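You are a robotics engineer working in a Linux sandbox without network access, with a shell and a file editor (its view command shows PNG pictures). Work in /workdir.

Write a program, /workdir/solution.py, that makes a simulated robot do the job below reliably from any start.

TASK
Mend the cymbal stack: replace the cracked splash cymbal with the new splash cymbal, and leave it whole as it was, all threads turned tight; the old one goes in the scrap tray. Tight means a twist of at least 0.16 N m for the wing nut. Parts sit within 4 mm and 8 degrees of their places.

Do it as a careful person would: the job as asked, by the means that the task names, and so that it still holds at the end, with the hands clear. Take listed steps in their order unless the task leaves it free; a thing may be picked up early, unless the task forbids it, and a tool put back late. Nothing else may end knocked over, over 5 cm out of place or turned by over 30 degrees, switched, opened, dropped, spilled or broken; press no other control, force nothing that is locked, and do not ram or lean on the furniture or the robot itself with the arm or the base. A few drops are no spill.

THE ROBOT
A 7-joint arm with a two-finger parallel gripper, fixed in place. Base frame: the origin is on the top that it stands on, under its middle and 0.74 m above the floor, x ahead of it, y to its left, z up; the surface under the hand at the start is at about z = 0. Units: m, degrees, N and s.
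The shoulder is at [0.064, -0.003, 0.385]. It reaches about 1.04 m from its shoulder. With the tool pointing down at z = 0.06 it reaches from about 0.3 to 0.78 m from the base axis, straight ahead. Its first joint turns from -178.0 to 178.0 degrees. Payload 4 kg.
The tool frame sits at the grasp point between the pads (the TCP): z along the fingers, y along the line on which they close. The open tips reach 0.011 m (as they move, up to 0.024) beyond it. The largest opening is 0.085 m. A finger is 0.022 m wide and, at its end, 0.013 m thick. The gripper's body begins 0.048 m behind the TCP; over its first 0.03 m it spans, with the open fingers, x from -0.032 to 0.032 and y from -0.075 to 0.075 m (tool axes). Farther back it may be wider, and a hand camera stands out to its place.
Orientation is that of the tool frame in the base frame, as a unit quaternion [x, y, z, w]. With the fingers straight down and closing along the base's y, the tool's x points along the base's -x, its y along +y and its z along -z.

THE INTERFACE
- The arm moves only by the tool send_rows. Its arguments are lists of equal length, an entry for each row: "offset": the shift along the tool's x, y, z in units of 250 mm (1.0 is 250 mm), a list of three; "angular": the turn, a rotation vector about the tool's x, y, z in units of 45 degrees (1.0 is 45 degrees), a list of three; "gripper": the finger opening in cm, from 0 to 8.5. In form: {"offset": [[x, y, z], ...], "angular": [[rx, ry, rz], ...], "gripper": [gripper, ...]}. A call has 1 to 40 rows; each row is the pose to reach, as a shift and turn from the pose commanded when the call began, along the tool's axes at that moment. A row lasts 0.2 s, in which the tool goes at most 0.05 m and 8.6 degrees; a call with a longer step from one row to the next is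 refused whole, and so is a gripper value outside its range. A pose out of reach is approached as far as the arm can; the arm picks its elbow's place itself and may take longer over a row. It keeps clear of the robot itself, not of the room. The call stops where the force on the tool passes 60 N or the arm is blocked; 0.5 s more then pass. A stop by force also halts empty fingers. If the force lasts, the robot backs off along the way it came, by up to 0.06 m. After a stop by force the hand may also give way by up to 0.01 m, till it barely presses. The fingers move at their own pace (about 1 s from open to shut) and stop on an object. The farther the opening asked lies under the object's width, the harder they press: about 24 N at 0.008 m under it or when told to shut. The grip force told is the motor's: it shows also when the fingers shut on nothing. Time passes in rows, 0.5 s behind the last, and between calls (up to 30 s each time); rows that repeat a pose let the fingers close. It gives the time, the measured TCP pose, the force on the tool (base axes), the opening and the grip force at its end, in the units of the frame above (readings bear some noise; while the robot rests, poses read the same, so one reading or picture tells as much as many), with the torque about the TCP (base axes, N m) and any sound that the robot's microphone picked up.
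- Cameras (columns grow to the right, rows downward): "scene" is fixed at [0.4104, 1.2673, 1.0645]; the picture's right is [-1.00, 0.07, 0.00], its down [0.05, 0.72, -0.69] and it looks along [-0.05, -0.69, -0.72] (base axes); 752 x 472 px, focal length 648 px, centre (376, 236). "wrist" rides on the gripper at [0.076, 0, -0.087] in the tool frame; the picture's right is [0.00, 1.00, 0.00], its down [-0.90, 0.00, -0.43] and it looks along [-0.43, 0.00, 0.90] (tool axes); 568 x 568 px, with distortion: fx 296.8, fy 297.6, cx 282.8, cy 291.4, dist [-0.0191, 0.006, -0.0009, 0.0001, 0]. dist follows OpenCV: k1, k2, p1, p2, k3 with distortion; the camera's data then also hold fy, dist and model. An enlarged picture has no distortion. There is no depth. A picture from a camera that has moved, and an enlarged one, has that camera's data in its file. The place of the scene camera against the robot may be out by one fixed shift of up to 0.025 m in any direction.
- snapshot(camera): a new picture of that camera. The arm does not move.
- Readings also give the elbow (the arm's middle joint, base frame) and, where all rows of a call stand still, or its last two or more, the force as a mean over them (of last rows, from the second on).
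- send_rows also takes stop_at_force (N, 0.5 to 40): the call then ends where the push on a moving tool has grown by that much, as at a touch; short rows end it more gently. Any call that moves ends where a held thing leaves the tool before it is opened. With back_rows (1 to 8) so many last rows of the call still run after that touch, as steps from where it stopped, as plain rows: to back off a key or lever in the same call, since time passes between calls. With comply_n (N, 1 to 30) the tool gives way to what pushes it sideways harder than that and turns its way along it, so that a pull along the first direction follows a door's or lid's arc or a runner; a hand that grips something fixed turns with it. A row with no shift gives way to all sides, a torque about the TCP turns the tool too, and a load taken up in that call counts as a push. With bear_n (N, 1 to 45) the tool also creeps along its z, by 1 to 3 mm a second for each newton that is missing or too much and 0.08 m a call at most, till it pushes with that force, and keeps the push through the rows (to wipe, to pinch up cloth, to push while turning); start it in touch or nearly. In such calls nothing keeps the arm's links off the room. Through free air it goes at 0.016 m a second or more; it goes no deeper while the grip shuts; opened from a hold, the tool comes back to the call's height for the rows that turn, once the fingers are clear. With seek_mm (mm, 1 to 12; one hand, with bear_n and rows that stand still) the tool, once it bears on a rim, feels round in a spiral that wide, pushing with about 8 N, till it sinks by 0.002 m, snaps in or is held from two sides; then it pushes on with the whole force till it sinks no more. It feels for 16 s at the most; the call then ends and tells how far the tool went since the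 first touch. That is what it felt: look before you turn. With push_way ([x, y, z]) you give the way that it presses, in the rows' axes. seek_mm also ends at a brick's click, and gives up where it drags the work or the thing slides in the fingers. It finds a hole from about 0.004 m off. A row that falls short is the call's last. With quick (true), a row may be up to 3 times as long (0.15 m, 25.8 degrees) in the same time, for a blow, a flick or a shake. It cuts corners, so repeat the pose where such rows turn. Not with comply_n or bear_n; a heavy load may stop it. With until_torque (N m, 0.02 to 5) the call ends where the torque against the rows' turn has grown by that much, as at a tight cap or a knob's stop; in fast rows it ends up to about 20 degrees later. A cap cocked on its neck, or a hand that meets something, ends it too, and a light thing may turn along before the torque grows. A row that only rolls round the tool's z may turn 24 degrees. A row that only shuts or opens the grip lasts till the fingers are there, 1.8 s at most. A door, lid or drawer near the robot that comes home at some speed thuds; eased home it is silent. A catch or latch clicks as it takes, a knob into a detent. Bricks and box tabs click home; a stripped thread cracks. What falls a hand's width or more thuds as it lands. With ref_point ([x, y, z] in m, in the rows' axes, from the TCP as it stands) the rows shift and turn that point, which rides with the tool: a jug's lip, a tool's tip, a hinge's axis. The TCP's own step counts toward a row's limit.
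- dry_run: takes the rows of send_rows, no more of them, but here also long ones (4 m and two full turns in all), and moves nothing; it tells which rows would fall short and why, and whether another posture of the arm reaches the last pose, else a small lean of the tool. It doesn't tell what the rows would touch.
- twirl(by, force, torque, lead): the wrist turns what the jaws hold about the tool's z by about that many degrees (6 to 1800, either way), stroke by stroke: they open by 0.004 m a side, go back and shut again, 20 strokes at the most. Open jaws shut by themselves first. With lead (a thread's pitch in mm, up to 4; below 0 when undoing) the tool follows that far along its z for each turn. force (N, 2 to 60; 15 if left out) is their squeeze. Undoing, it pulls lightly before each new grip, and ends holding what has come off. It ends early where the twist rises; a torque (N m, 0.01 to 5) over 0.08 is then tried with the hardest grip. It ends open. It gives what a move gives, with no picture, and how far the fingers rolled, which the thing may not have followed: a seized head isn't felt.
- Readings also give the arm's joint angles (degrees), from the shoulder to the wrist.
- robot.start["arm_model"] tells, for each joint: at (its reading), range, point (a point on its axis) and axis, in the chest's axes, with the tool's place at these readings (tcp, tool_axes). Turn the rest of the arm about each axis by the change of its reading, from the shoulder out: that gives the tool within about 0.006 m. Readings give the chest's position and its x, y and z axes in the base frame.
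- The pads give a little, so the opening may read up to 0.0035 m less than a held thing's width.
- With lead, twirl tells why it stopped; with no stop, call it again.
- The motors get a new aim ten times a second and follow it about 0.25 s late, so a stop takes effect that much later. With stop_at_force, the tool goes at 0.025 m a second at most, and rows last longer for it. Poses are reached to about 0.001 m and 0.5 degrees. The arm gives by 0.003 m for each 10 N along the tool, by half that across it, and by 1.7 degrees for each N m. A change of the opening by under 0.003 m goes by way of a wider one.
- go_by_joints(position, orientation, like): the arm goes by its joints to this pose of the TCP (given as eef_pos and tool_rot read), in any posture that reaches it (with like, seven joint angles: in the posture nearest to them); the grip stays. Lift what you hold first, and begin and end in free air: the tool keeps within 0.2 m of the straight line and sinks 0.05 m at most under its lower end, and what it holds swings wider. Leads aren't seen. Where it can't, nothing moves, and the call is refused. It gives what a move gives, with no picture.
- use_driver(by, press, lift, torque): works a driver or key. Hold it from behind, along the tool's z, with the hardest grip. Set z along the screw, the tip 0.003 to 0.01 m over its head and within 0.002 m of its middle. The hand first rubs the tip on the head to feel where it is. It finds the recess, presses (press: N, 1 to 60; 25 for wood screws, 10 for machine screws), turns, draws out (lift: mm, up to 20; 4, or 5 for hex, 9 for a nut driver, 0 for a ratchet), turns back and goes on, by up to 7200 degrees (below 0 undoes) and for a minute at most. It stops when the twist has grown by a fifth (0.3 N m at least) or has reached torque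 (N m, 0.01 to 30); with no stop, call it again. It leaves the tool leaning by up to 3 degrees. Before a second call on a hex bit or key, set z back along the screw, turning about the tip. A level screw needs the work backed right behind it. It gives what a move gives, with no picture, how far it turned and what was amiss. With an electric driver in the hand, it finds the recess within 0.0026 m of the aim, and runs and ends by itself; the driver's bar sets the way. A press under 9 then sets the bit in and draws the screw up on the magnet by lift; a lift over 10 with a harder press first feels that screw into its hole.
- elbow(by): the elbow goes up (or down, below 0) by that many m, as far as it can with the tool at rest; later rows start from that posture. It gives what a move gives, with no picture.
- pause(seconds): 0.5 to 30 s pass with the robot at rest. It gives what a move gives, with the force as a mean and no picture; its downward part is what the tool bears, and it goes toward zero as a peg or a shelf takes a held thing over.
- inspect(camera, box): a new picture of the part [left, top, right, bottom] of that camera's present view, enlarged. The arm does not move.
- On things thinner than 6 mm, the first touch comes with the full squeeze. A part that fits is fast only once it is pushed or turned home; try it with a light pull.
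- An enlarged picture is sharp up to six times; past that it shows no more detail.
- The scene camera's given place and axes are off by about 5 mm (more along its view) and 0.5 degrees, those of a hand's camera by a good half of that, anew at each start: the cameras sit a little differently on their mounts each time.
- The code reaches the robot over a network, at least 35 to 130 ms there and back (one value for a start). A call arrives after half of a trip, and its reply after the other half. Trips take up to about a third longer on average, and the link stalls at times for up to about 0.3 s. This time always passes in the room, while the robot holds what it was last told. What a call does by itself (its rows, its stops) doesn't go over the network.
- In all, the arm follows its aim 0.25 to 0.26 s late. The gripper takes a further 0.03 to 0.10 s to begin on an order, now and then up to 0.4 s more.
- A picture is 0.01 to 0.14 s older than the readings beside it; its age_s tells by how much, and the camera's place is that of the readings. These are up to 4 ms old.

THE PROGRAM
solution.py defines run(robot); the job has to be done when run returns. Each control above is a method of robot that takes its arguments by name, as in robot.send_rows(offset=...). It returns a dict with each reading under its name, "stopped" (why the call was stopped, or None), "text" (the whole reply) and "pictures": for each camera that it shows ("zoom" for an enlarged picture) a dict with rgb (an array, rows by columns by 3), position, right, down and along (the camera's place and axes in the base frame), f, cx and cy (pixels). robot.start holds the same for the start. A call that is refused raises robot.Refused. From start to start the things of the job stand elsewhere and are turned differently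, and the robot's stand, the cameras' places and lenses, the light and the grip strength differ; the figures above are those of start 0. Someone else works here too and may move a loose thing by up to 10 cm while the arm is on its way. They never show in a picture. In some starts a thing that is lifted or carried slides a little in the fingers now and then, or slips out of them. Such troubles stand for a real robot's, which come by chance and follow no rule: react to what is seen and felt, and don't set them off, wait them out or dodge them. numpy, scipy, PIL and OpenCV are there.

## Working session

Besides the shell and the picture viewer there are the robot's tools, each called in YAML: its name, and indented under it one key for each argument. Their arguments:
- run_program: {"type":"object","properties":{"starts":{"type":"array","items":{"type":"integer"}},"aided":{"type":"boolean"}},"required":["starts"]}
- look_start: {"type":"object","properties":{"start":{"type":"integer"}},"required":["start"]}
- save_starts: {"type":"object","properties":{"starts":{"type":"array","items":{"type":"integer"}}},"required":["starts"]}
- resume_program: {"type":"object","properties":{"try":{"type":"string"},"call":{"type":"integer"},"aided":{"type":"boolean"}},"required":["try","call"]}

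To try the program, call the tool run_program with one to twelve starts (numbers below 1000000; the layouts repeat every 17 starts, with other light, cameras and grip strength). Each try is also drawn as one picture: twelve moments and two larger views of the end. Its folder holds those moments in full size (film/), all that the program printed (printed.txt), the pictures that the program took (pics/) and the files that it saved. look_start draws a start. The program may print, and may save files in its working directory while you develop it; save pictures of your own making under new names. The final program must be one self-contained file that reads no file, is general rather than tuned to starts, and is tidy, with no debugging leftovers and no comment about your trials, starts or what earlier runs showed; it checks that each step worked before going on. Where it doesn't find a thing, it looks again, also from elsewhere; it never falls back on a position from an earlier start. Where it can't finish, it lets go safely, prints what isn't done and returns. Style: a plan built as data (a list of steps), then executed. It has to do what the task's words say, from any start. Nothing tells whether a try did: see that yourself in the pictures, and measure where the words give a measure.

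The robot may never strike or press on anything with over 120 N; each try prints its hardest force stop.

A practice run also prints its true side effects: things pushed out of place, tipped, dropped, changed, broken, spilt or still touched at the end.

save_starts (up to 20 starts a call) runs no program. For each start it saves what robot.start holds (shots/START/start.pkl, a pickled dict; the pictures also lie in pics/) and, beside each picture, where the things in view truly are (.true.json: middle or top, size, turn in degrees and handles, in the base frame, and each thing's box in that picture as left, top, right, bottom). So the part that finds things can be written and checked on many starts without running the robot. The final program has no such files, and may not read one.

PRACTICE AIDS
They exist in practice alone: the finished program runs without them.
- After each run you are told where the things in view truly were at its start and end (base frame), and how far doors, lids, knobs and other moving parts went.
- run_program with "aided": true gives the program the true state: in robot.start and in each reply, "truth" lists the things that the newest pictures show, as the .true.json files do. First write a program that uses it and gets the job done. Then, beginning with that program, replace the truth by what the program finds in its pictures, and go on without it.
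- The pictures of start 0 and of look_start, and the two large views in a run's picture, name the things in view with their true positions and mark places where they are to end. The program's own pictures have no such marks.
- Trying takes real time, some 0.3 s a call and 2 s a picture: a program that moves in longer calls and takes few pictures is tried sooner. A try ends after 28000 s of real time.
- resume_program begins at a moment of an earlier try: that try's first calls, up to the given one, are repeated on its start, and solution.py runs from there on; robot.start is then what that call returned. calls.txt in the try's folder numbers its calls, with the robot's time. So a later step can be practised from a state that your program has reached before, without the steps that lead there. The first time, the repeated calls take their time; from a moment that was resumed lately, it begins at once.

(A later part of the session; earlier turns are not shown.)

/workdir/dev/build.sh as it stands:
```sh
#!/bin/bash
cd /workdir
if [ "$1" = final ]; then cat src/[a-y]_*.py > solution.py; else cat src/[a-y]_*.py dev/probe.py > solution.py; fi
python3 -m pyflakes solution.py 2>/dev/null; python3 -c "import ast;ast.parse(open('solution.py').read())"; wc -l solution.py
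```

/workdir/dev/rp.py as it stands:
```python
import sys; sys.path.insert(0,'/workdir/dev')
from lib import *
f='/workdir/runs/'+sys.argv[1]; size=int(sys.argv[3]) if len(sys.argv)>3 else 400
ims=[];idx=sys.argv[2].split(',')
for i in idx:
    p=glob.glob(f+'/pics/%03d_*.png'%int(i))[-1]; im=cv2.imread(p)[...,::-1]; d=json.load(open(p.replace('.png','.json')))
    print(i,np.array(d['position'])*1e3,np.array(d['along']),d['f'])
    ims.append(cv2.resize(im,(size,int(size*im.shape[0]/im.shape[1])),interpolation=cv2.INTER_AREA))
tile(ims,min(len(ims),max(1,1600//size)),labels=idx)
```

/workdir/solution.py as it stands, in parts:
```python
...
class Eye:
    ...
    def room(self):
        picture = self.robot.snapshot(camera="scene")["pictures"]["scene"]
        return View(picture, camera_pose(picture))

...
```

```bash
cd /workdir && cat src/d_find.py; cat dev/mk.py; cat dev/probe.py
```

```text
# ----------------------------------------------------------------------------------------------
# Finding things

RED, GOLD, BRONZE, BLUE = (-25, 14, 0.28), (28, 62, 0.5), (15, 45, 0.3), (205, 245, 0.35)


@dataclass
class Sighting:
    place: np.ndarray
    score: float
    heading: float = 0.0
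    tilt: float = 0.0


def likeliest(sightings):
    return max(sightings, key=lambda sighting: sighting.score)


def covered(view, cells, paint, patch, cell):
    """For each cell, a weight that is 1 where enough of a ring (inner, outer, height) round it shows the paint."""
    inner, outer, z = patch
    colours, clear = view.overhead(cells, z)
    share = match(painted(colours, paint) & clear, band(np.abs(offsets(outer, cell)), inner, outer, cell))
    return np.clip(0.3 + share / 0.4, 0, 1)


class Look:
    """How a thing looks from above; scores tells for each cell how likely it stands there, and how it would be turned."""
    tilt = 0.0

    def spot(self, view, near, half, base=0.0, free=None):
        """The best place for the thing within a square, at that height, and where free(cells) allows."""
        cells = grid(near, half + self.reach + 3 * self.cell, self.cell)
        score, heading = self.scores(view, cells, base)
        score[np.abs(cells - near[:2]).max(axis=2) > half] = 0
        if free:
            score[~free(cells)] = 0
        peak = np.unravel_index(score.argmax(), score.shape)
        return Sighting(at(cells[peak], base), float(score[peak]), float(heading[peak]), self.tilt)


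@dataclass(frozen=True)
class Round(Look):
    """A round thing: its edges (radius, height), and a ring (inner, outer, height) of its paint."""
    rims: tuple
    cell: float
    paint: tuple = None
    patch: tuple = None

    @property
    def reach(self):
        return max(max(self.rims)[0], WING_RADIUS)

    def scores(self, view, cells, base):
        score = np.mean([match(grain(*view.overhead(cells, base + z)), ring_pattern(radius, self.cell))
                         for radius, z in self.rims], axis=0)
        if self.paint:
            score *= covered(view, cells, self.paint, np.add(self.patch, (0, 0, base)), self.cell)
        return score, np.zeros_like(score)

    def refine(self, view, place):
        """The place to a fraction of a millimetre."""
        def outlines(values):
            return [(view, circle(at(values, place[2] + z), radius), values[2]) for radius, z in self.rims]
        values = fit_outlines(outlines, [*place[:2], 0], np.array([0.003, 0.003, 0.0003]), (0.002, 0.0012, 0.0008))[0]
        return at(values, place[2])


class Winged(Round):
    """A round thing with two wings."""

    def scores(self, view, cells, base):
        field = grain(*view.overhead(cells, base + NUT_HEIGHT - 0.002))
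        headings = np.arange(0, 180, 6)
        wings = np.array([match(field, wing_pattern(heading, self.cell)) for heading in headings])
        return 0.6 * super().scores(view, cells, base)[0] + 0.4 * wings.max(axis=0), headings[wings.argmax(axis=0)]


@dataclass(frozen=True)
class Tumbled(Look):
    """The wing nut at rest, tipped about its wings and rolled about its bore; its middle, between the wing tips, is so high."""
    height: float
    tilt: float = 0.0
    roll: float = 0.0
    cell, reach = 0.0008, 0.03
    drum, middle, wings = (HUB_RADIUS, HUB_HEIGHT, NUT_BORE), WING[2, 1], (1, -1)

    def pattern(self, heading, sight):
        """Its edges as they are seen along a line of sight."""
        radius, height, bore = self.drum
        axes = turn(heading * UP) @ turn([self.tilt, 0, 0]) @ turn(self.roll * UP)
        far, near = sorted((0 * UP, height * UP), key=lambda end: -sight @ axes @ end)
        bodies = [(80, np.array([(side * x, y * WING_THICKNESS, z) for x, z in WING for y in (-0.5, 0.5)])) for side in self.wings]
        bodies += [(160, np.vstack([circle(far, radius), circle(near, radius)])), (240, circle(near, radius)), (160, circle(near, bore))]
        sketch = np.zeros((*offsets(self.reach, self.cell).shape, 1), np.uint8)
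        for shade, body in bodies:
            points = (body - self.middle * UP) @ axes.T
            corners = (points - points[:, 2:] * sight / sight[2])[:, :2] / self.cell + len(sketch) // 2
            cv2.fillConvexPoly(sketch, cv2.convexHull(np.round(16 * corners).astype(np.int32)), shade, cv2.LINE_AA, 4)
        return grain(np.dstack([(sketch / 160) ** 2] * 3), True)

    def scores(self, view, cells, base):
        field = grain(*view.overhead(cells, base + self.height))
        sight = at(cells.mean(axis=(0, 1)), base) - view.place
        headings = np.arange(0, 360, 6)
        scores = np.array([match(field, self.pattern(heading, sight)) for heading in headings])
        return scores.max(axis=0), headings[scores.argmax(axis=0)]


class TumbledFelt(Tumbled):
    """A felt that is tipped so far."""
    cell, reach = 0.0012, 0.026
    drum, middle, wings = (FELT_RADIUS, FELT_HEIGHT, FELT_BORE), FELT_HEIGHT / 2, ()

    def scores(self, view, cells, base):
        score, heading = super().scores(view, cells, base)
        return score * covered(view, cells, RED, (0.0, 0.012, base + self.height), self.cell), heading


SPLASH_RIM = 2 * SHEET - SPLASH_HEIGHT
NEW_LOOK = Round(((SPLASH_RADIUS, SPLASH_RIM),), 0.002, GOLD, (0.025, 0.07, -0.01))
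OLD_LOOK = Round(((SPLASH_RADIUS, SPLASH_RIM),), 0.002, BRONZE, (0.025, 0.07, -0.01))
FELT_LOOK = Round(((FELT_RADIUS, FELT_HEIGHT), (FELT_BORE, FELT_HEIGHT)), 0.001, RED, (0.007, 0.017, FELT_HEIGHT))
SEATED_FELT_LOOK = dataclasses.replace(FELT_LOOK, rims=FELT_LOOK.rims[:1])
CHIME_LOOK = Round(((CHIME_RADIUS, CHIME_HEIGHT),), 0.001)
NUT_LOOK = Winged(((HUB_RADIUS, HUB_HEIGHT), (NUT_BORE, HUB_HEIGHT)), 0.0007)
NUT_RESTS = (Tumbled(WING[2, 1]), Tumbled(0.005, 140), *(Tumbled(HUB_RADIUS, 90, roll) for roll in (-20, 0, 20)))
FELT_RESTS = (FELT_LOOK, *(TumbledFelt(0.016, tilt) for tilt in (45, 60, 72, 82, 90)))
STACK_LOOK = Round(((CHIME_RADIUS, CHIME_SEAT + CHIME_HEIGHT), (SPLASH_RADIUS, SPLASH_SEAT + SPLASH_RIM)), 0.002,
                   RED, (0.011, 0.02, NUT_SEAT))


def calibrate(views, mount, place):
    """The hand camera's mount and the axis of the stack, from pictures of the stack taken all round it."""
    def shifted(values):
        return mount[0] + values[:3], turn(values[3:6]) @ mount[1]

    def outlines(values):
        for view in views:
            view.remount(shifted(values))
        return [(view, circle(at(values[6 + 3 * i:], z), radius), values[8 + 3 * i])
                for view in views for i, (radius, z) in enumerate(STACK_LOOK.rims)]

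    trials = [[STACK_LOOK.spot(view, place, 0.028, nearer) for view in views] for nearer in np.linspace(-0.012, 0.012, 7)]
    seen = np.array([sighting.place for sighting in max(trials, key=lambda trial: sum(sighting.score for sighting in trial))])
    rough = np.linalg.lstsq(np.vstack([np.c_[np.eye(2), -view.tool[:2, :2]] for view in views]), seen[:, :2].ravel(), rcond=None)[0]
    guess = np.r_[rough[2:], seen[0, 2], np.zeros(3), rough[:2], 0, rough[:2], 0]
    spread = np.r_[[0.0035] * 3, [0.35] * 3, [0.005, 0.005, 0.0002] * 2]
    values, _, shares = fit_outlines(outlines, guess, spread, (0.005, 0.003, 0.002, 0.001, 0.0006), 0.00015)
    return shifted(values), at((values[6:8] + values[9:11]) / 2, 0.0), np.mean(shares)


def disc(radius):
    return cv2.getStructuringElement(cv2.MORPH_ELLIPSE, (2 * radius + 1,) * 2)


def reshaped(mask, operation, radius):
    return cv2.morphologyEx(mask.astype(np.uint8), operation, disc(radius)) > 0


def regions(mask, least):
    labels, count = ndimage.label(mask)
    return [labels == i + 1 for i in np.flatnonzero(np.bincount(labels.ravel(), minlength=count + 1)[1:] >= least)]


def map_table(views, stack):
    """Cells round the stack, and for each: bare table, open floor, or covered by the printed chart that stands there."""
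    cells = grid(stack, 0.75, Room.CELL)
    around = np.abs(np.linalg.norm(cells - stack[:2], axis=2) - 0.14) < 0.04
    table, floor, chart = np.zeros((3, *around.shape), bool)
    for view in views:
        colours, clear = view.overhead(cells, 0.0)
        tone = np.log(cv2.GaussianBlur(colours, (0, 0), 0.7) + 6)
        shades = np.dstack([tone[..., :2] - tone[..., 1:], tone[..., 1]])
        sample = shades[around & clear][::5]
        if len(sample) < 100:
            continue
        alike = np.linalg.norm(sample[:, None, :2] - sample[:, :2], axis=2) < 0.04
        shades -= np.median(sample[alike[alike.sum(1).argmax()]], axis=0)
        warmth, slope = shades[..., :2].sum(2), np.hypot(*np.gradient(shades[..., 2]))
        plain = clear & (np.linalg.norm(shades[..., :2], axis=2) < 0.1) & (slope < 0.07)
        bare = np.zeros_like(plain)
        for region in regions(reshaped(plain, cv2.MORPH_OPEN, 1), 100):
            if (region & around).sum() > 40 and np.percentile(warmth[region & around], 25) < 0.055:
                bare |= region
        table |= bare
        floor |= reshaped(clear & (warmth > 0.4), cv2.MORPH_OPEN, 2)
        pale = clear & ~bare & (warmth > 0.06) & (warmth < 0.42) & (shades[..., 2] > -0.15)
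        for region in regions(reshaped(pale, cv2.MORPH_OPEN, 1), 200):
            board = ndimage.binary_fill_holes(reshaped(region, cv2.MORPH_CLOSE, 3))
            inside = reshaped(board, cv2.MORPH_ERODE, 3)
            if inside.sum() > 300 and (slope[inside] > 0.1).mean() > 0.1:
                chart |= board
    chart = ndimage.binary_propagation(chart & reshaped(table, cv2.MORPH_DILATE, 6), mask=chart)
    chart = reshaped(chart, cv2.MORPH_CLOSE, 14)
    for region in regions(reshaped(table, cv2.MORPH_OPEN, 6), 1):
        if chart[region].mean() < 0.6:
            chart &= ~region
    return cells, table & ~chart, floor, chart


def spot_tray(views, near, half=0.6):
    """The middle and heading of the tray, and the share of it that is seen blue."""
    cell = 0.003
    cells = grid(near, half, cell)
    blue, other = np.zeros((2, *cells.shape[:2]), bool)
    for view in views:
        colours, clear = view.overhead(cells, TRAY_RIM)
        paint = painted(colours, BLUE) & painted(view.overhead(cells, TRAY_FLOOR)[0], BLUE)
        blue |= clear & paint
        other |= clear & ~paint & ~behind_platform(view, np.dstack([cells, np.full(cells.shape[:2], TRAY_RIM)]))
    evidence = np.where(blue & ~other, 1, np.where(other & ~blue, -1, 0)).astype(np.float32)
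    best = (0.0, np.array(near[:2]), 0.0)
    for heading in range(0, 90, 3):
        spots = offsets(1.45 * TRAY_HALF, cell) * np.exp(-1j * math.radians(heading))
        score = match(evidence, 1.0 * (np.maximum(np.abs(spots.real), np.abs(spots.imag)) < TRAY_HALF))
        if score.max() > best[0]:
            best = (float(score.max()), cells[score > score.max() - 0.004].mean(0), heading)
    return Sighting(at(best[1], 0.0), best[0], best[2])


def behind_platform(view, points):
    """Where the robot's own platform is in the line of sight."""
    k = (PLATFORM[1, 2] - points[..., 2:]) / (view.place[2] - points[..., 2:])
    crossing = (points + k * (view.place - points))[..., :2]
    return ((crossing > PLATFORM[0, :2] - 0.015) & (crossing < PLATFORM[1, :2] + 0.015)).all(axis=-1)


# mk.py RUN STEP-substring TESTFILE : builds a resumable test program
import sys,pickle,zlib,base64,glob
S=pickle.load(open('/workdir/runs/'+sys.argv[1]+'/states.pkl','rb'))
k=[k for k in S if sys.argv[2] in k][0]
src=''.join(open(f).read() for f in sorted(glob.glob('/workdir/src/[a-y]_*.py')))+open('/workdir/dev/probe.py').read()
src+='\nSTATE=%r\n'%base64.b64encode(zlib.compress(pickle.dumps((S[k],S['grids'],S['start'])),9))+open('/workdir/dev/'+sys.argv[3]).read()+'\n'+'\n'.join(sys.argv[4:])+'\n'
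open('/workdir/solution.py','w').write(src); compile(src,'s','exec'); print(k,'call',S[k]['n'],len(src))


# ---- development probe ----
import pickle as _pk, json as _json, sys as _sys, time as _time, traceback as _tb
_run = run
class _Spy:
    def __init__(s, robot):
        s._r = robot; s.start = robot.start; s.Refused = robot.Refused; s.n = 0; s.f = open('trace.txt', 'w'); s.meta = []; s.t = 0; s.truth = {}; s.gos = []; s.last = robot.start; s.inject = None; s.rnd = np.random.default_rng(1)
    def __getattr__(s, name):
        fn = getattr(s._r, name)
        def call(**kw):
            fr = _sys._getframe(1); who = []; job = None
            while fr:
                if fr.f_code.co_name not in ('send', 'call', 'run', '<listcomp>', '<genexpr>', 'bring', 'travel', 'att', 'test') and fr.f_globals is globals(): who.append(fr.f_code.co_name)
                if isinstance(fr.f_locals.get('self'), Job): job = fr.f_locals['self']
                fr = fr.f_back
            who = '>'.join(who[::-1])
            if s.inject and job is not None and job.hold is not None and s.inject(who, name, kw):
                s.inject = None; arm = job.arm; rnd = s.rnd
                way = np.array(kw['position']) - arm.place if name == 'go_by_joints' else arm.axes @ np.array(kw['offset'][-1]) * 0.25
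                L = np.linalg.norm(way); step = min(0.035, L / 4) if name == 'go_by_joints' else min(L / len(kw['offset']), 0.005 if 'stop_at_force' in kw else 1)
                k = int(rnd.integers(0, max(1, min(35, int(L / max(step, 1e-4)) - 3)))); g0 = arm.opening * 100; g1 = min(8.5, arm.gap * 100 + 1.5)
                offs = [(arm.axes.T @ (way / max(L, 1e-6) * min(L, step * (i + 1))) / 0.25).tolist() for i in range(k + 4)]
                s.f.write(f'   INJECT {who} after {k} rows of {step*1e3:.0f} mm\n')
                o = s._r.send_rows(offset=offs, angular=[[0, 0, 0]] * (k + 4), gripper=[g0] * k + [g1] * 4); s.n += 1
                o = s._r.send_rows(offset=[[0, 0, 0]] * 3, angular=[[0, 0, 0]] * 3, gripper=[g1, g0, g0]); o = dict(o, stopped='the held thing left the tool')
                name_ = name; fn_ = lambda o=o, **kw: o
            else: fn_ = fn
            try: o = fn_(**kw)
            except s.Refused as e:
                s.f.write(f'REFUSED {who} {name} {e}\n'); s.f.flush(); raise
            s.n += 1; o0 = o
            if 'time' not in o: o = dict(s.last, pictures=o.get('pictures'), truth=o.get('truth'), text='')
            s.last = o; s.t = o['time']
            R = Rotation.from_quat(o['tool_rot']).as_matrix()
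            ex = [l[:110] for l in o['text'].split('\n') if l and not l.startswith(('time', 'eef_pos', 'tool_rot', 'ft_force', 'torque', 'finger_gap', 'gripper_force', 'joint angles', 'elbow', 'chest', 'joints allow', 'truth', 'mean force'))]
            F = o.get('mean force', o['ft_force'])
            line = f"{s.n} {o['time']:.0f} {who} {np.round(np.array(o['eef_pos'])*1e3,1).tolist()} h{heading_of(R[:,1]):.0f} F{np.round(F,1).tolist()} T{o['torque'][2]} g{o['finger_gap']*1e3:.1f}/{o['gripper_force']:.0f}"
            if name == 'go_by_joints': line += f" q{np.round(o['joint angles']).astype(int).tolist()} dq{np.abs(np.array(o['joint angles'])-kw['like']).max():.0f}"
            if o.get('pictures') and name in ('snapshot', 'inspect'):
                pic = list(o['pictures'].values())[0]
                tr = o.get('truth') or []
                s.meta.append(dict(n=s.n, who=who, cam=list(o['pictures'])[0], tcp=o['eef_pos'], rot=o['tool_rot'], gap=o['finger_gap'], truth=tr, f=pic['f'], cx=pic['cx'],
                                   mount=[m.tolist() for m in job.eye.mount] if job and hasattr(job, 'eye') else None, rod=None if job is None or getattr(job, 'rod', None) is None else job.rod.tolist(),
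                                   hold=None if job is None or getattr(job, 'hold', None) is None else [job.hold.part.name, job.hold.bore.tolist(), job.hold.axes.tolist(), job.hold.side]))
                _json.dump(s.meta, open('meta.json', 'w'))
                line += ' PIC' + str(len(s.meta) - 1) + ' ' + ' '.join(f"{t['name'].split()[-1 if 'spl' not in t['name'] else 0]}{np.round(np.array(t.get('centre',t.get('top')))*1e3).astype(int).tolist()}/{t.get('tilt')}" for t in tr if any(k in t['name'] for k in ('splash', 'felt', 'chime', 'nut')))
            s.f.write(line + ' ' + ' | '.join(ex) + '\n'); s.f.flush()
            return o0
        return call
def run(robot):
    spy = _Spy(robot)
    _spot = Look.spot
    def spot(self, *a, **k):
        r = _spot(self, *a, **k); spy.f.write('   spot ' + (f'r{self.rims[0][0]*1e3:.0f}' if hasattr(self, 'rims') else f't{self.tilt:.0f}/{self.roll:.0f}') + f' {np.round(r.place*1e3,1).tolist()} {r.score:.2f} {r.heading}\n'); return r
    Look.spot = spot
    _go = Arm.go
    def go(self, *a, **k):
        room = self.planner.room
        if room.cells is not None and not hasattr(spy, 'mapped'):
            spy.mapped = 1; _pk.dump(dict(cells=room.cells[0, 0], table_margin=room.table_margin.astype('f4'), tall_distance=room.tall_distance.astype('f4'), unseen=room.unseen.astype('f4'), start={k: v for k, v in robot.start.items() if k != 'pictures'}), open('room.pkl', 'wb'))
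        spy.gos.append(dict(n=spy.n, things=dict(room.things), tray=room.tray, wall=room.wall, load=self.planner.load, joints=self.joints, stations=[(x.poses, x.cost) for x in a[0]], k=k, a=a[1:])); _pk.dump(spy.gos, open('gos.pkl', 'wb'))
        t = _time.process_time(); r = _go(self, *a, **k); spy.f.write(f'   go cost {r.cost:.1f} of {len(a[0])} cpu {_time.process_time()-t:.1f}\n'); return r
    Arm.go = go
    _sh = Job.sight_hold
    def sh(self):
        b = self.hold.bore.copy(); r = _sh(self); spy.f.write(f'   sight {self.hold.part.name} ' + ('' if r else 'None') + str(np.round((self.hold.bore - b) * 1e3, 1).tolist()) + '\n'); return r
    Job.sight_hold = sh
    _init = Trouble.__init__
    def init(self, *a): _init(self, *a); spy.f.write(f'   TROUBLE {a}\n')
    Trouble.__init__ = init
    _att = Job.attempt
    def att(self, title, *a):
        if self.hold is None and self.rod is not None and self.room.cells is not None:
            spy.states[title] = dict(n=spy.n, where={k.name: v for k, v in self.where.items()}, places={k.name: v for k, v in self.places.items()}, lanes={k.name: v for k, v in self.lanes.items()},
                                     sides={k.name: v for k, v in self.sides.items()}, rod=self.rod, things=dict(self.room.things), tray=self.room.tray, wall=self.room.wall, mount=self.eye.mount,
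                                     arm=(self.arm.place, self.arm.axes, self.arm.opening))
            spy.states['grids'] = dict(cell0=self.room.cells[150, 150], table=np.packbits(self.room.table_margin > 0), tall=np.packbits(self.room.tall_distance == 0), unseen=(self.room.unseen * 25).round().astype('u1'), shape=self.room.unseen.shape)
            spy.states['start'] = {k: (v if k != 'pictures' else {'wrist': {a: b for a, b in v['wrist'].items() if a != 'rgb'}}) for k, v in spy.start.items() if k not in ('truth',)}
            _pk.dump(spy.states, open('states.pkl', 'wb'))
        return _att(self, title, *a)
    Job.attempt = att
    spy.states = {}
    try:
        if 'STATE' in globals():
            import zlib, base64
            st, gr, start = _pk.loads(zlib.decompress(base64.b64decode(STATE)))
            start['pictures']['wrist']['rgb'] = np.zeros((568, 568, 3), 'u1'); spy.start = start
            job = Job(spy); job.arm.read(robot.start if 'eef_pos' in robot.start else spy.pause(seconds=0.5)); job.arm.read(spy.pause(seconds=0.5)); job.arm.place, job.arm.axes, job.arm.opening = st['arm']
            P = {p.name: p for p in globals().values() if isinstance(p, Part)}
            for k in ('where', 'places', 'lanes', 'sides'): getattr(job, k).update({P[a]: b for a, b in st[k].items()})
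            job.rod, job.eye.mount = st['rod'], st['mount']; r = job.room; r.things, r.tray, r.wall = st['things'], st['tray'], st['wall']
            un = lambda m: np.unpackbits(m)[:gr['shape'][0] * gr['shape'][1]].reshape(gr['shape']) > 0
            r.cells = grid(gr['cell0'], 0.75, Room.CELL); r.table_margin = ndimage.distance_transform_edt(un(gr['table'])) * Room.CELL
            r.tall_distance = ndimage.distance_transform_edt(~un(gr['tall'])) * Room.CELL if un(gr['tall']).any() else np.ones(gr['shape']); r.unseen = gr['unseen'] / 25
            r.table_top = cv2.fillConvexPoly(np.zeros(gr['shape'], np.float32), cv2.convexHull(np.argwhere(un(gr['table']))[:, ::-1].astype(np.int32)), 1.0); job.note_stack()
            test(job, spy)
        else: _run(spy)
    except Exception: print(_tb.format_exc()[-900:]); spy.f.write(_tb.format_exc())
    spy.f.close()
```

```bash
cd /workdir && python3 dev/rp.py 069_start158 327,374,381,429,433,438,447,450 400
```

```text
327 [367.9 367.4 396.8] [ 0.37 -0.22 -0.9 ] 732.9
374 [146.6  83.5 500.9] [ 0.43 -0.01 -0.9 ] 1774.3
381 [533.9 515.3 464.3] [ 0.6  -0.04 -0.8 ] 1774.3
429 [736.9 277.9 341.1] [-0.43 -0.   -0.9 ] 1678.8
433 [697.5 235.4 341.2] [-0.    0.43 -0.9 ] 1731.8
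438 [510.6 161.3 455.8] [ 0.48  0.48 -0.74] 1788.4
447 [729.4 317.1 341. ] [-0.41 -0.14 -0.9 ] 1678.8
450 [704.2 264.1 341.5] [-0.13  0.41 -0.9 ] 1678.8
```

View /workdir/v/m.png

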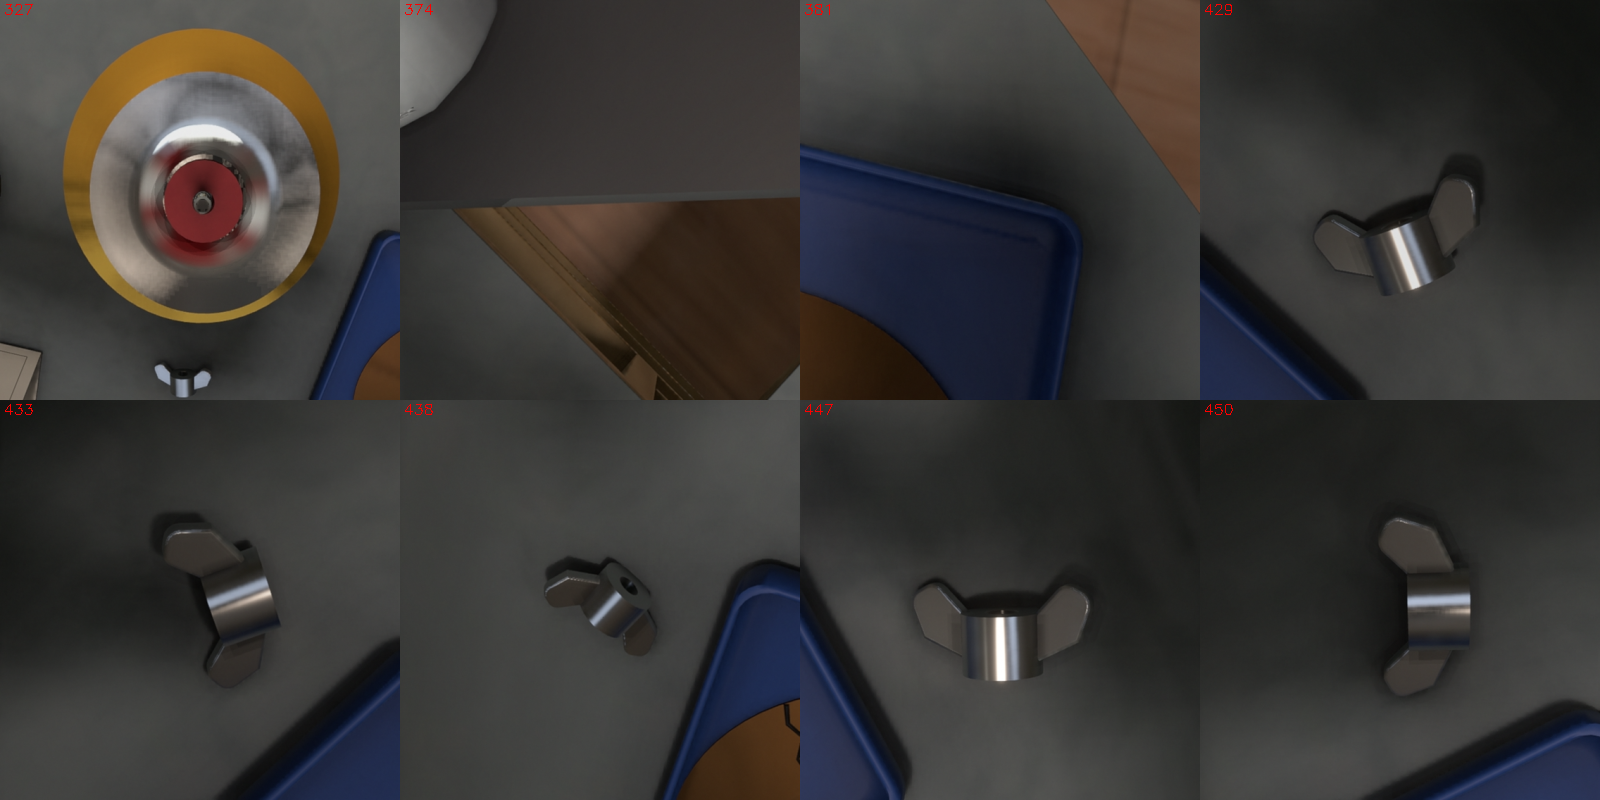

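```bash
cd /workdir && python3 dev/rp.py 069_start158 318,320,321,323,324,328,330,331,333,334,337,338,340,341,343,344,347,348,350,351,353,354,358,359,361,362,366,367,373,380 260
```

```text
318 [395.3 375.3 345.9] [-0.   -0.43 -0.9 ] 985.5
320 [566.5 288.9 341.1] [-0.21 -0.38 -0.9 ] 606.5
321 [566.4 289.  341.1] [-0.21 -0.38 -0.9 ] 1677.4
323 [510.6 272.  341. ] [ 0.37 -0.22 -0.9 ] 606.5
324 [510.6 272.  341.1] [ 0.37 -0.22 -0.9 ] 1595.6
328 [368.7 367.1 396.7] [ 0.37 -0.22 -0.9 ] 1321.2
330 [515.3 303.9 501.7] [ 0.22 -0.37 -0.9 ] 899.7
331 [515.  304.2 501.5] [ 0.22 -0.37 -0.9 ] 1785.2
333 [545.6 483.3 500.9] [-0.   -0.43 -0.9 ] 895.0
334 [545.6 483.1 501. ] [-0.   -0.43 -0.9 ] 1786.8
337 [490.  300.3 451.8] [ 0.26 -0.66 -0.71] 899.7
338 [490.2 300.3 451.9] [ 0.26 -0.66 -0.71] 1789.9
340 [346.5 305.2 501.5] [ 0.21 -0.38 -0.9 ] 899.7
341 [346.6 304.9 501.5] [ 0.21 -0.38 -0.9 ] 1791.5
343 [554.3 255.3 478.2] [ 0.29 -0.32 -0.9 ] 895.0
344 [554.1 255.4 478.3] [ 0.29 -0.32 -0.9 ] 1772.8
347 [377.3 483.4 501. ] [-0.02 -0.43 -0.9 ] 895.0
348 [377.6 483.3 501.2] [-0.02 -0.43 -0.9 ] 1777.4
350 [569.2 394.5 481.9] [ 0.26 -0.27 -0.93] 895.0
351 [568.9 394.8 482. ] [ 0.26 -0.27 -0.93] 1780.5
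353 [380.1 142.5 501.5] [-0.03 -0.43 -0.9 ] 895.0
354 [380.5 142.4 501.5] [-0.03 -0.43 -0.9 ] 1779.0
358 [152.7 225.8 501.1] [ 0.39  0.19 -0.9 ] 895.0
359 [152.8 225.8 501.1] [ 0.39  0.19 -0.9 ] 1768.1
361 [372.  471.7 457.6] [ 0.63  0.18 -0.76] 895.0
362 [371.9 471.5 457.7] [ 0.63  0.18 -0.76] 1789.9
366 [781.6 376.8 491.4] [-0.08 -0.06 -0.99] 899.7
367 [781.4 376.9 491.6] [-0.08 -0.06 -0.99] 1788.4
373 [146.7  83.5 500.9] [ 0.43 -0.01 -0.9 ] 895.0
380 [534.  515.2 464.2] [ 0.6  -0.04 -0.8 ] 895.0
```

View /workdir/v/m.png

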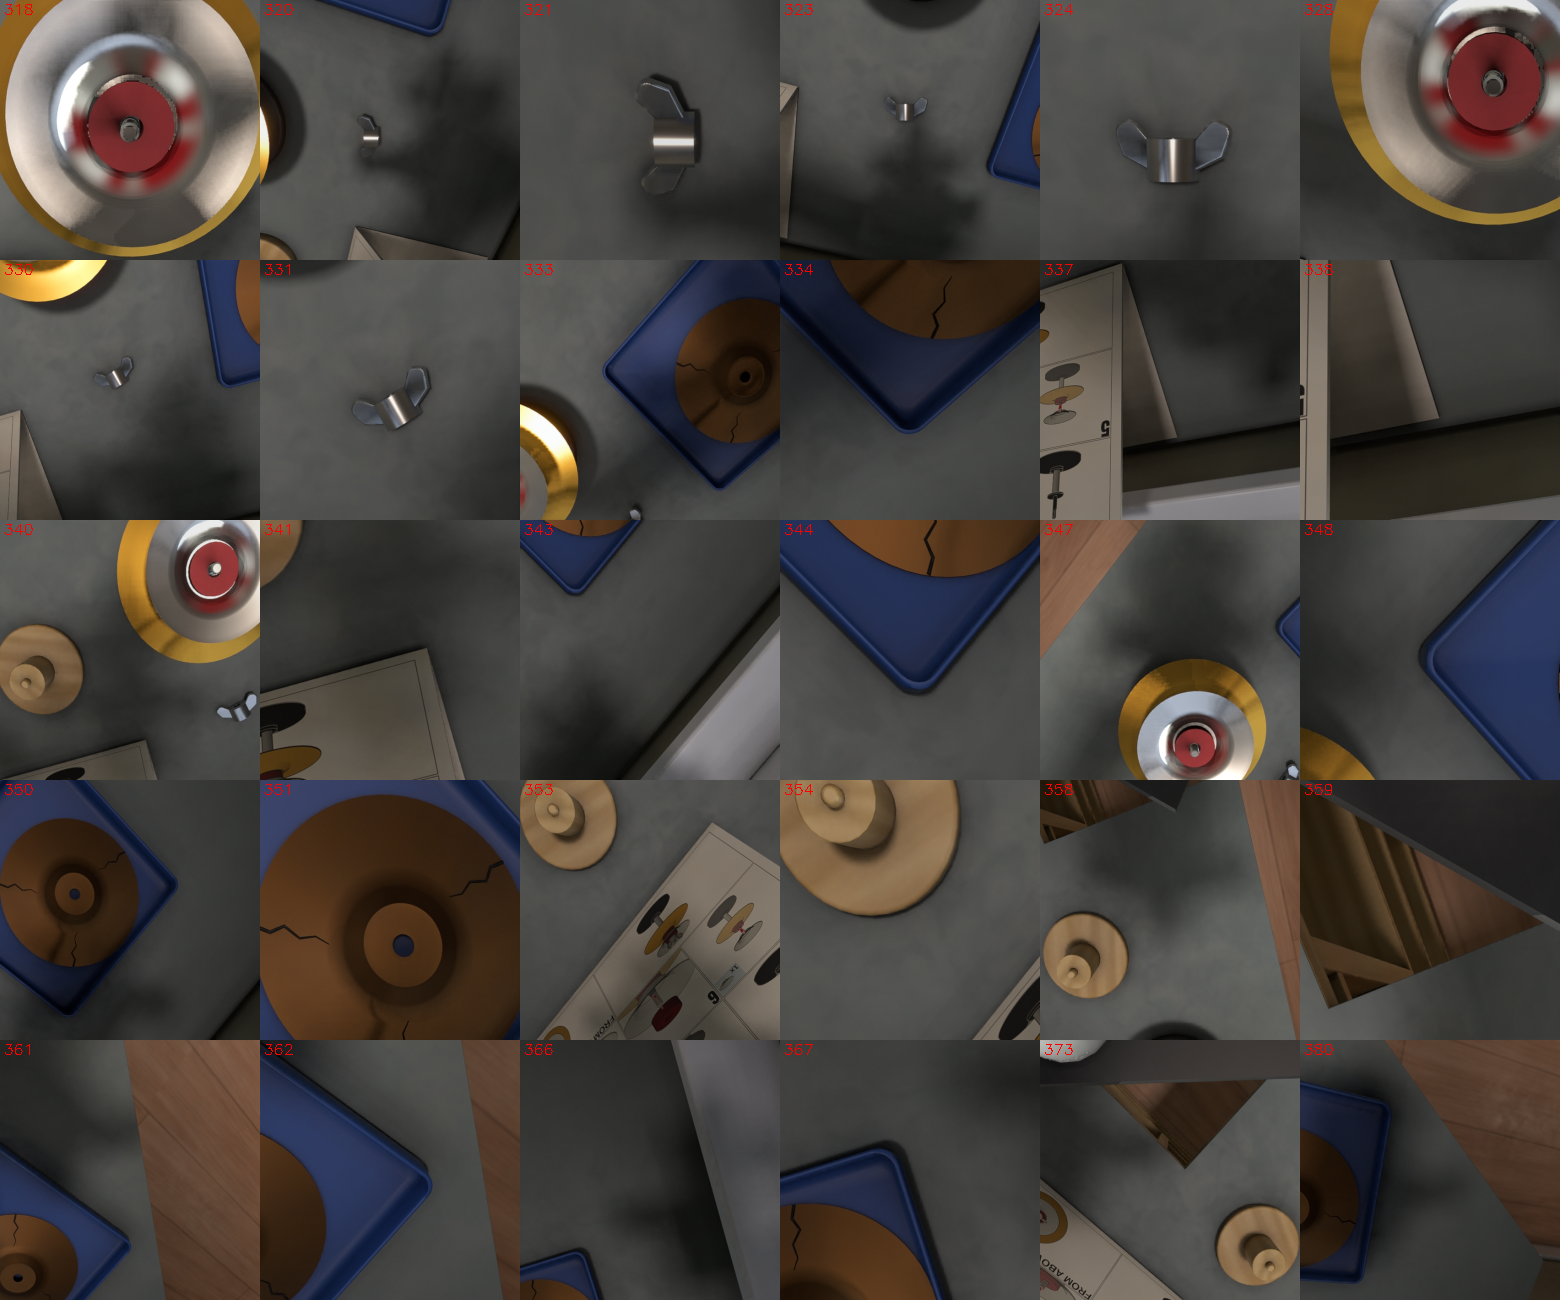

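```bash
cd /workdir && dev/build.sh
```

```text
2049 solution.py
```

run_program:
  starts: [158,163]
  aided: true

```text
start 158: the program ran to its end; ended at 705 s after 351 calls; force stops 0; side effects: none; picture: runs/070_start158/film.png
truly, at the start (base frame, m): cymbal stand middle [0.396, 0.353, 0.075], turned -135.0 degrees; new splash cymbal middle [0.297, 0.186, 0.074], turned -153.0 degrees; cup chime middle [0.396, 0.353, 0.131], turned -135.0 degrees; cymbal felt middle [0.396, 0.353, 0.129], turned -135.0 degrees; wing nut middle [0.396, 0.353, 0.147], turned -135.0 degrees; cracked splash cymbal middle [0.396, 0.353, 0.101], turned -135.0 degrees; scrap tray top [0.63, 0.449, 0.004], turned -135.0 degrees; cymbal holder middle [0.297, 0.186, 0.046], turned -153.0 degrees; cymbal leaflet middle [0.368, -0.046, 0.133], turned -134.0 degrees; scrap tray middle [0.63, 0.449, 0.013], turned -135.0 degrees
truly, at the end (base frame, m): cymbal stand middle [0.396, 0.353, 0.075], turned -136.0 degrees; new splash cymbal middle [0.395, 0.354, 0.101], turned -119.0 degrees; cup chime middle [0.396, 0.354, 0.131], turned -132.0 degrees; cymbal felt middle [0.397, 0.354, 0.129], turned -133.0 degrees; wing nut middle [0.396, 0.353, 0.147], turned 10.0 degrees; cracked splash cymbal middle [0.654, 0.445, 0.013], turned -115.0 degrees; scrap tray top [0.63, 0.449, 0.004], turned -135.0 degrees; cymbal holder middle [0.297, 0.186, 0.046], turned -153.0 degrees; scrap tray middle [0.63, 0.449, 0.013], turned -135.0 degrees
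Done.

start 163: the program ran to its end; ended at 658 s after 323 calls; force stops 0; side effects: none; picture: runs/070_start163/film.png
truly, at the start (base frame, m): cymbal stand middle [0.12, 0.47, 0.075], turned 90.0 degrees; new splash cymbal middle [0.124, 0.703, 0.074], turned 74.0 degrees; cup chime middle [0.12, 0.47, 0.131], turned 90.0 degrees; cymbal felt middle [0.12, 0.47, 0.129], turned 90.0 degrees; wing nut middle [0.12, 0.47, 0.147], turned 90.0 degrees; cracked splash cymbal middle [0.12, 0.47, 0.101], turned 90.0 degrees; scrap tray top [0.03, 0.24, 0.004], turned 90.0 degrees
truly, at the end (base frame, m): cymbal stand middle [0.12, 0.47, 0.075], turned 90.0 degrees; new splash cymbal middle [0.121, 0.47, 0.101], turned 82.0 degrees; cup chime middle [0.121, 0.469, 0.131], turned 94.0 degrees; cymbal felt middle [0.12, 0.47, 0.129], turned 94.0 degrees; wing nut middle [0.12, 0.47, 0.147], turned -85.0 degrees; cracked splash cymbal middle [0.033, 0.247, 0.013], turned 147.0 degrees; scrap tray top [0.03, 0.24, 0.004], turned 90.0 degrees; cymbal holder middle [0.124, 0.703, 0.046], turned 74.0 degrees; scrap tray middle [0.03, 0.24, 0.013], turned 90.0 degrees
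find the stack: stopped in row 2: the arm was blocked (forearm on the robot's body); the commanded pose is now the measured one
find the stack: stopped in row 2: the arm was blocked (forearm on the robot's body); the commanded pose is now the measured one
find the stack: stopped in row 1: the arm was blocked (forearm on the robot's body); the commanded pose is now the measured one
find the stack: stopped in row 2: the arm was blocked (forearm on the robot's body); the commanded pose is now the measured one
find the stack: stopped in row 1: the arm was blocked (forearm on the robot's body); the commanded pose is now the measured one
Done.
```

```bash
cd /workdir; ls -l --time-style=full-iso runs/070_start158/{solution.py,trace.txt,film.png} runs/070_start163/{solution.py,trace.txt,film.png}; head -24 runs/070_start163/trace.txt | cut -c1-260; python3 - <<'EOF'
import pickle
r=pickle.load(open('/workdir/runs/070_start163/room.pkl','rb'))['start']
for k in ('eef_pos','tool_rot','joint angles','elbow'): print(k,r[k])
EOF
```

```text
-rw-r--r-- 1 agent agent 1457806 1970-01-01 00:00:00.000000000 +0000 runs/070_start158/film.png
-rw-r--r-- 1 agent agent  107245 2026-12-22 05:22:30.731606983 +0000 runs/070_start158/solution.py
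-rw-r--r-- 1 agent agent   45202 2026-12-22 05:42:42.011984887 +0000 runs/070_start158/trace.txt
-rw-r--r-- 1 agent agent 1452203 1970-01-01 00:00:00.000000000 +0000 runs/070_start163/film.png
-rw-r--r-- 1 agent agent  107245 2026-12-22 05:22:29.833083564 +0000 runs/070_start163/solution.py
-rw-r--r-- 1 agent agent   62941 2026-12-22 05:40:21.067984887 +0000 runs/070_start163/trace.txt
1 0 attempt>find_stack>lookouts>room [-163.7, 430.0, 385.5] h90 F[-0.3, -0.1, 0.2] T0.02 g85.0/0 PIC0 new[124, 703, 74]/0 chime[120, 470, 131]/0 felt[120, 470, 129]/0 nut[120, 470, 147]/0 cracked[120, 470, 101]/0 
   spot r54 [114.3, 468.0, 0.0] 0.78 0.0
   spot r54 [112.3, 444.0, 0.0] 0.56 0.0
2 3 attempt>find_stack>move [-163.3, 429.7, 387.6] h90 F[0.4, -0.5, 0.1] T0.01 g85.0/0 the forearm leant on something, up to 36 N | stops so far: 1 | stopped in row 2: the arm was blocked (forearm on the robot's body); the commanded pose is now the measured on
   TROUBLE ("stopped in row 2: the arm was blocked (forearm on the robot's body); the commanded pose is now the measured one",)
3 3 attempt>find_stack>lookouts>room [-163.3, 429.7, 387.6] h90 F[0.4, -0.5, 0.1] T0.01 g85.0/0 PIC1 new[124, 703, 74]/0 chime[120, 470, 131]/0 felt[120, 470, 129]/0 nut[120, 470, 147]/0 cracked[120, 470, 101]/0 
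   spot r54 [114.7, 467.7, 0.0] 0.78 0.0
   spot r54 [112.7, 443.7, 0.0] 0.55 0.0
4 5 attempt>find_stack>move [-162.9, 429.9, 389.7] h90 F[-0.1, -0.2, -0.3] T0.01 g85.0/0 the forearm leant on something, up to 36 N | hardest press of base, trunk or arm so far: 31 N | stops so far: 2 | stopped in row 2: the arm was blocked (forearm on the rob
   TROUBLE ("stopped in row 2: the arm was blocked (forearm on the robot's body); the commanded pose is now the measured one",)
5 5 attempt>find_stack>lookouts>room [-162.9, 429.9, 389.7] h90 F[-0.1, -0.2, -0.3] T0.01 g85.0/0 PIC2 new[124, 703, 74]/0 chime[120, 470, 131]/0 felt[120, 470, 129]/0 nut[120, 470, 147]/0 cracked[120, 470, 101]/0 
   spot r54 [113.1, 467.9, 0.0] 0.78 0.0
   spot r54 [111.1, 443.9, 0.0] 0.55 0.0
6 7 attempt>find_stack>move [-163.0, 429.8, 389.7] h90 F[0.6, 0.3, -0.2] T-0.01 g85.0/0 the forearm leant on something, up to 8 N | hardest press of base, trunk or arm so far: 31 N | stops so far: 3 | stopped in row 1: the arm was blocked (forearm on the robot
   TROUBLE ("stopped in row 1: the arm was blocked (forearm on the robot's body); the commanded pose is now the measured one",)
7 7 attempt>find_stack>lookouts>room [-163.0, 429.8, 389.7] h90 F[0.6, 0.3, -0.2] T-0.01 g85.0/0 PIC3 new[124, 703, 74]/0 chime[120, 470, 131]/0 felt[120, 470, 129]/0 nut[120, 470, 147]/0 cracked[120, 470, 101]/0 
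   spot r54 [113.0, 467.8, 0.0] 0.78 0.0
   spot r54 [111.0, 443.8, 0.0] 0.55 0.0
8 10 attempt>find_stack>move [-162.9, 430.2, 391.6] h90 F[0.3, 0.0, 0.4] T0.01 g85.0/0 the forearm leant on something, up to 37 N | hardest press of base, trunk or arm so far: 34 N | stops so far: 4 | stopped in row 2: the arm was blocked (forearm on the robot
   TROUBLE ("stopped in row 2: the arm was blocked (forearm on the robot's body); the commanded pose is now the measured one",)
9 10 attempt>find_stack>lookouts>room [-162.9, 430.2, 391.6] h90 F[0.3, 0.0, 0.4] T0.01 g85.0/0 PIC4 new[124, 703, 74]/0 chime[120, 470, 131]/0 felt[120, 470, 129]/0 nut[120, 470, 147]/0 cracked[120, 470, 101]/0 
   spot r54 [113.1, 468.2, 0.0] 0.77 0.0
   spot r54 [111.1, 444.2, 0.0] 0.56 0.0
10 12 attempt>find_stack>move [-163.0, 430.3, 391.7] h90 F[0.4, 0.2, 0.2] T-0.03 g85.0/0 the forearm leant on something, up to 8 N | hardest press of base, trunk or arm so far: 34 N | stops so far: 5 | stopped in row 1: the arm was blocked (forearm on the roboTraceback (most recent call last):
  File "<stdin>", line 2, in <module>
FileNotFoundError: [Errno 2] No such file or directory: '/workdir/runs/070_start163/room.pkl'
```

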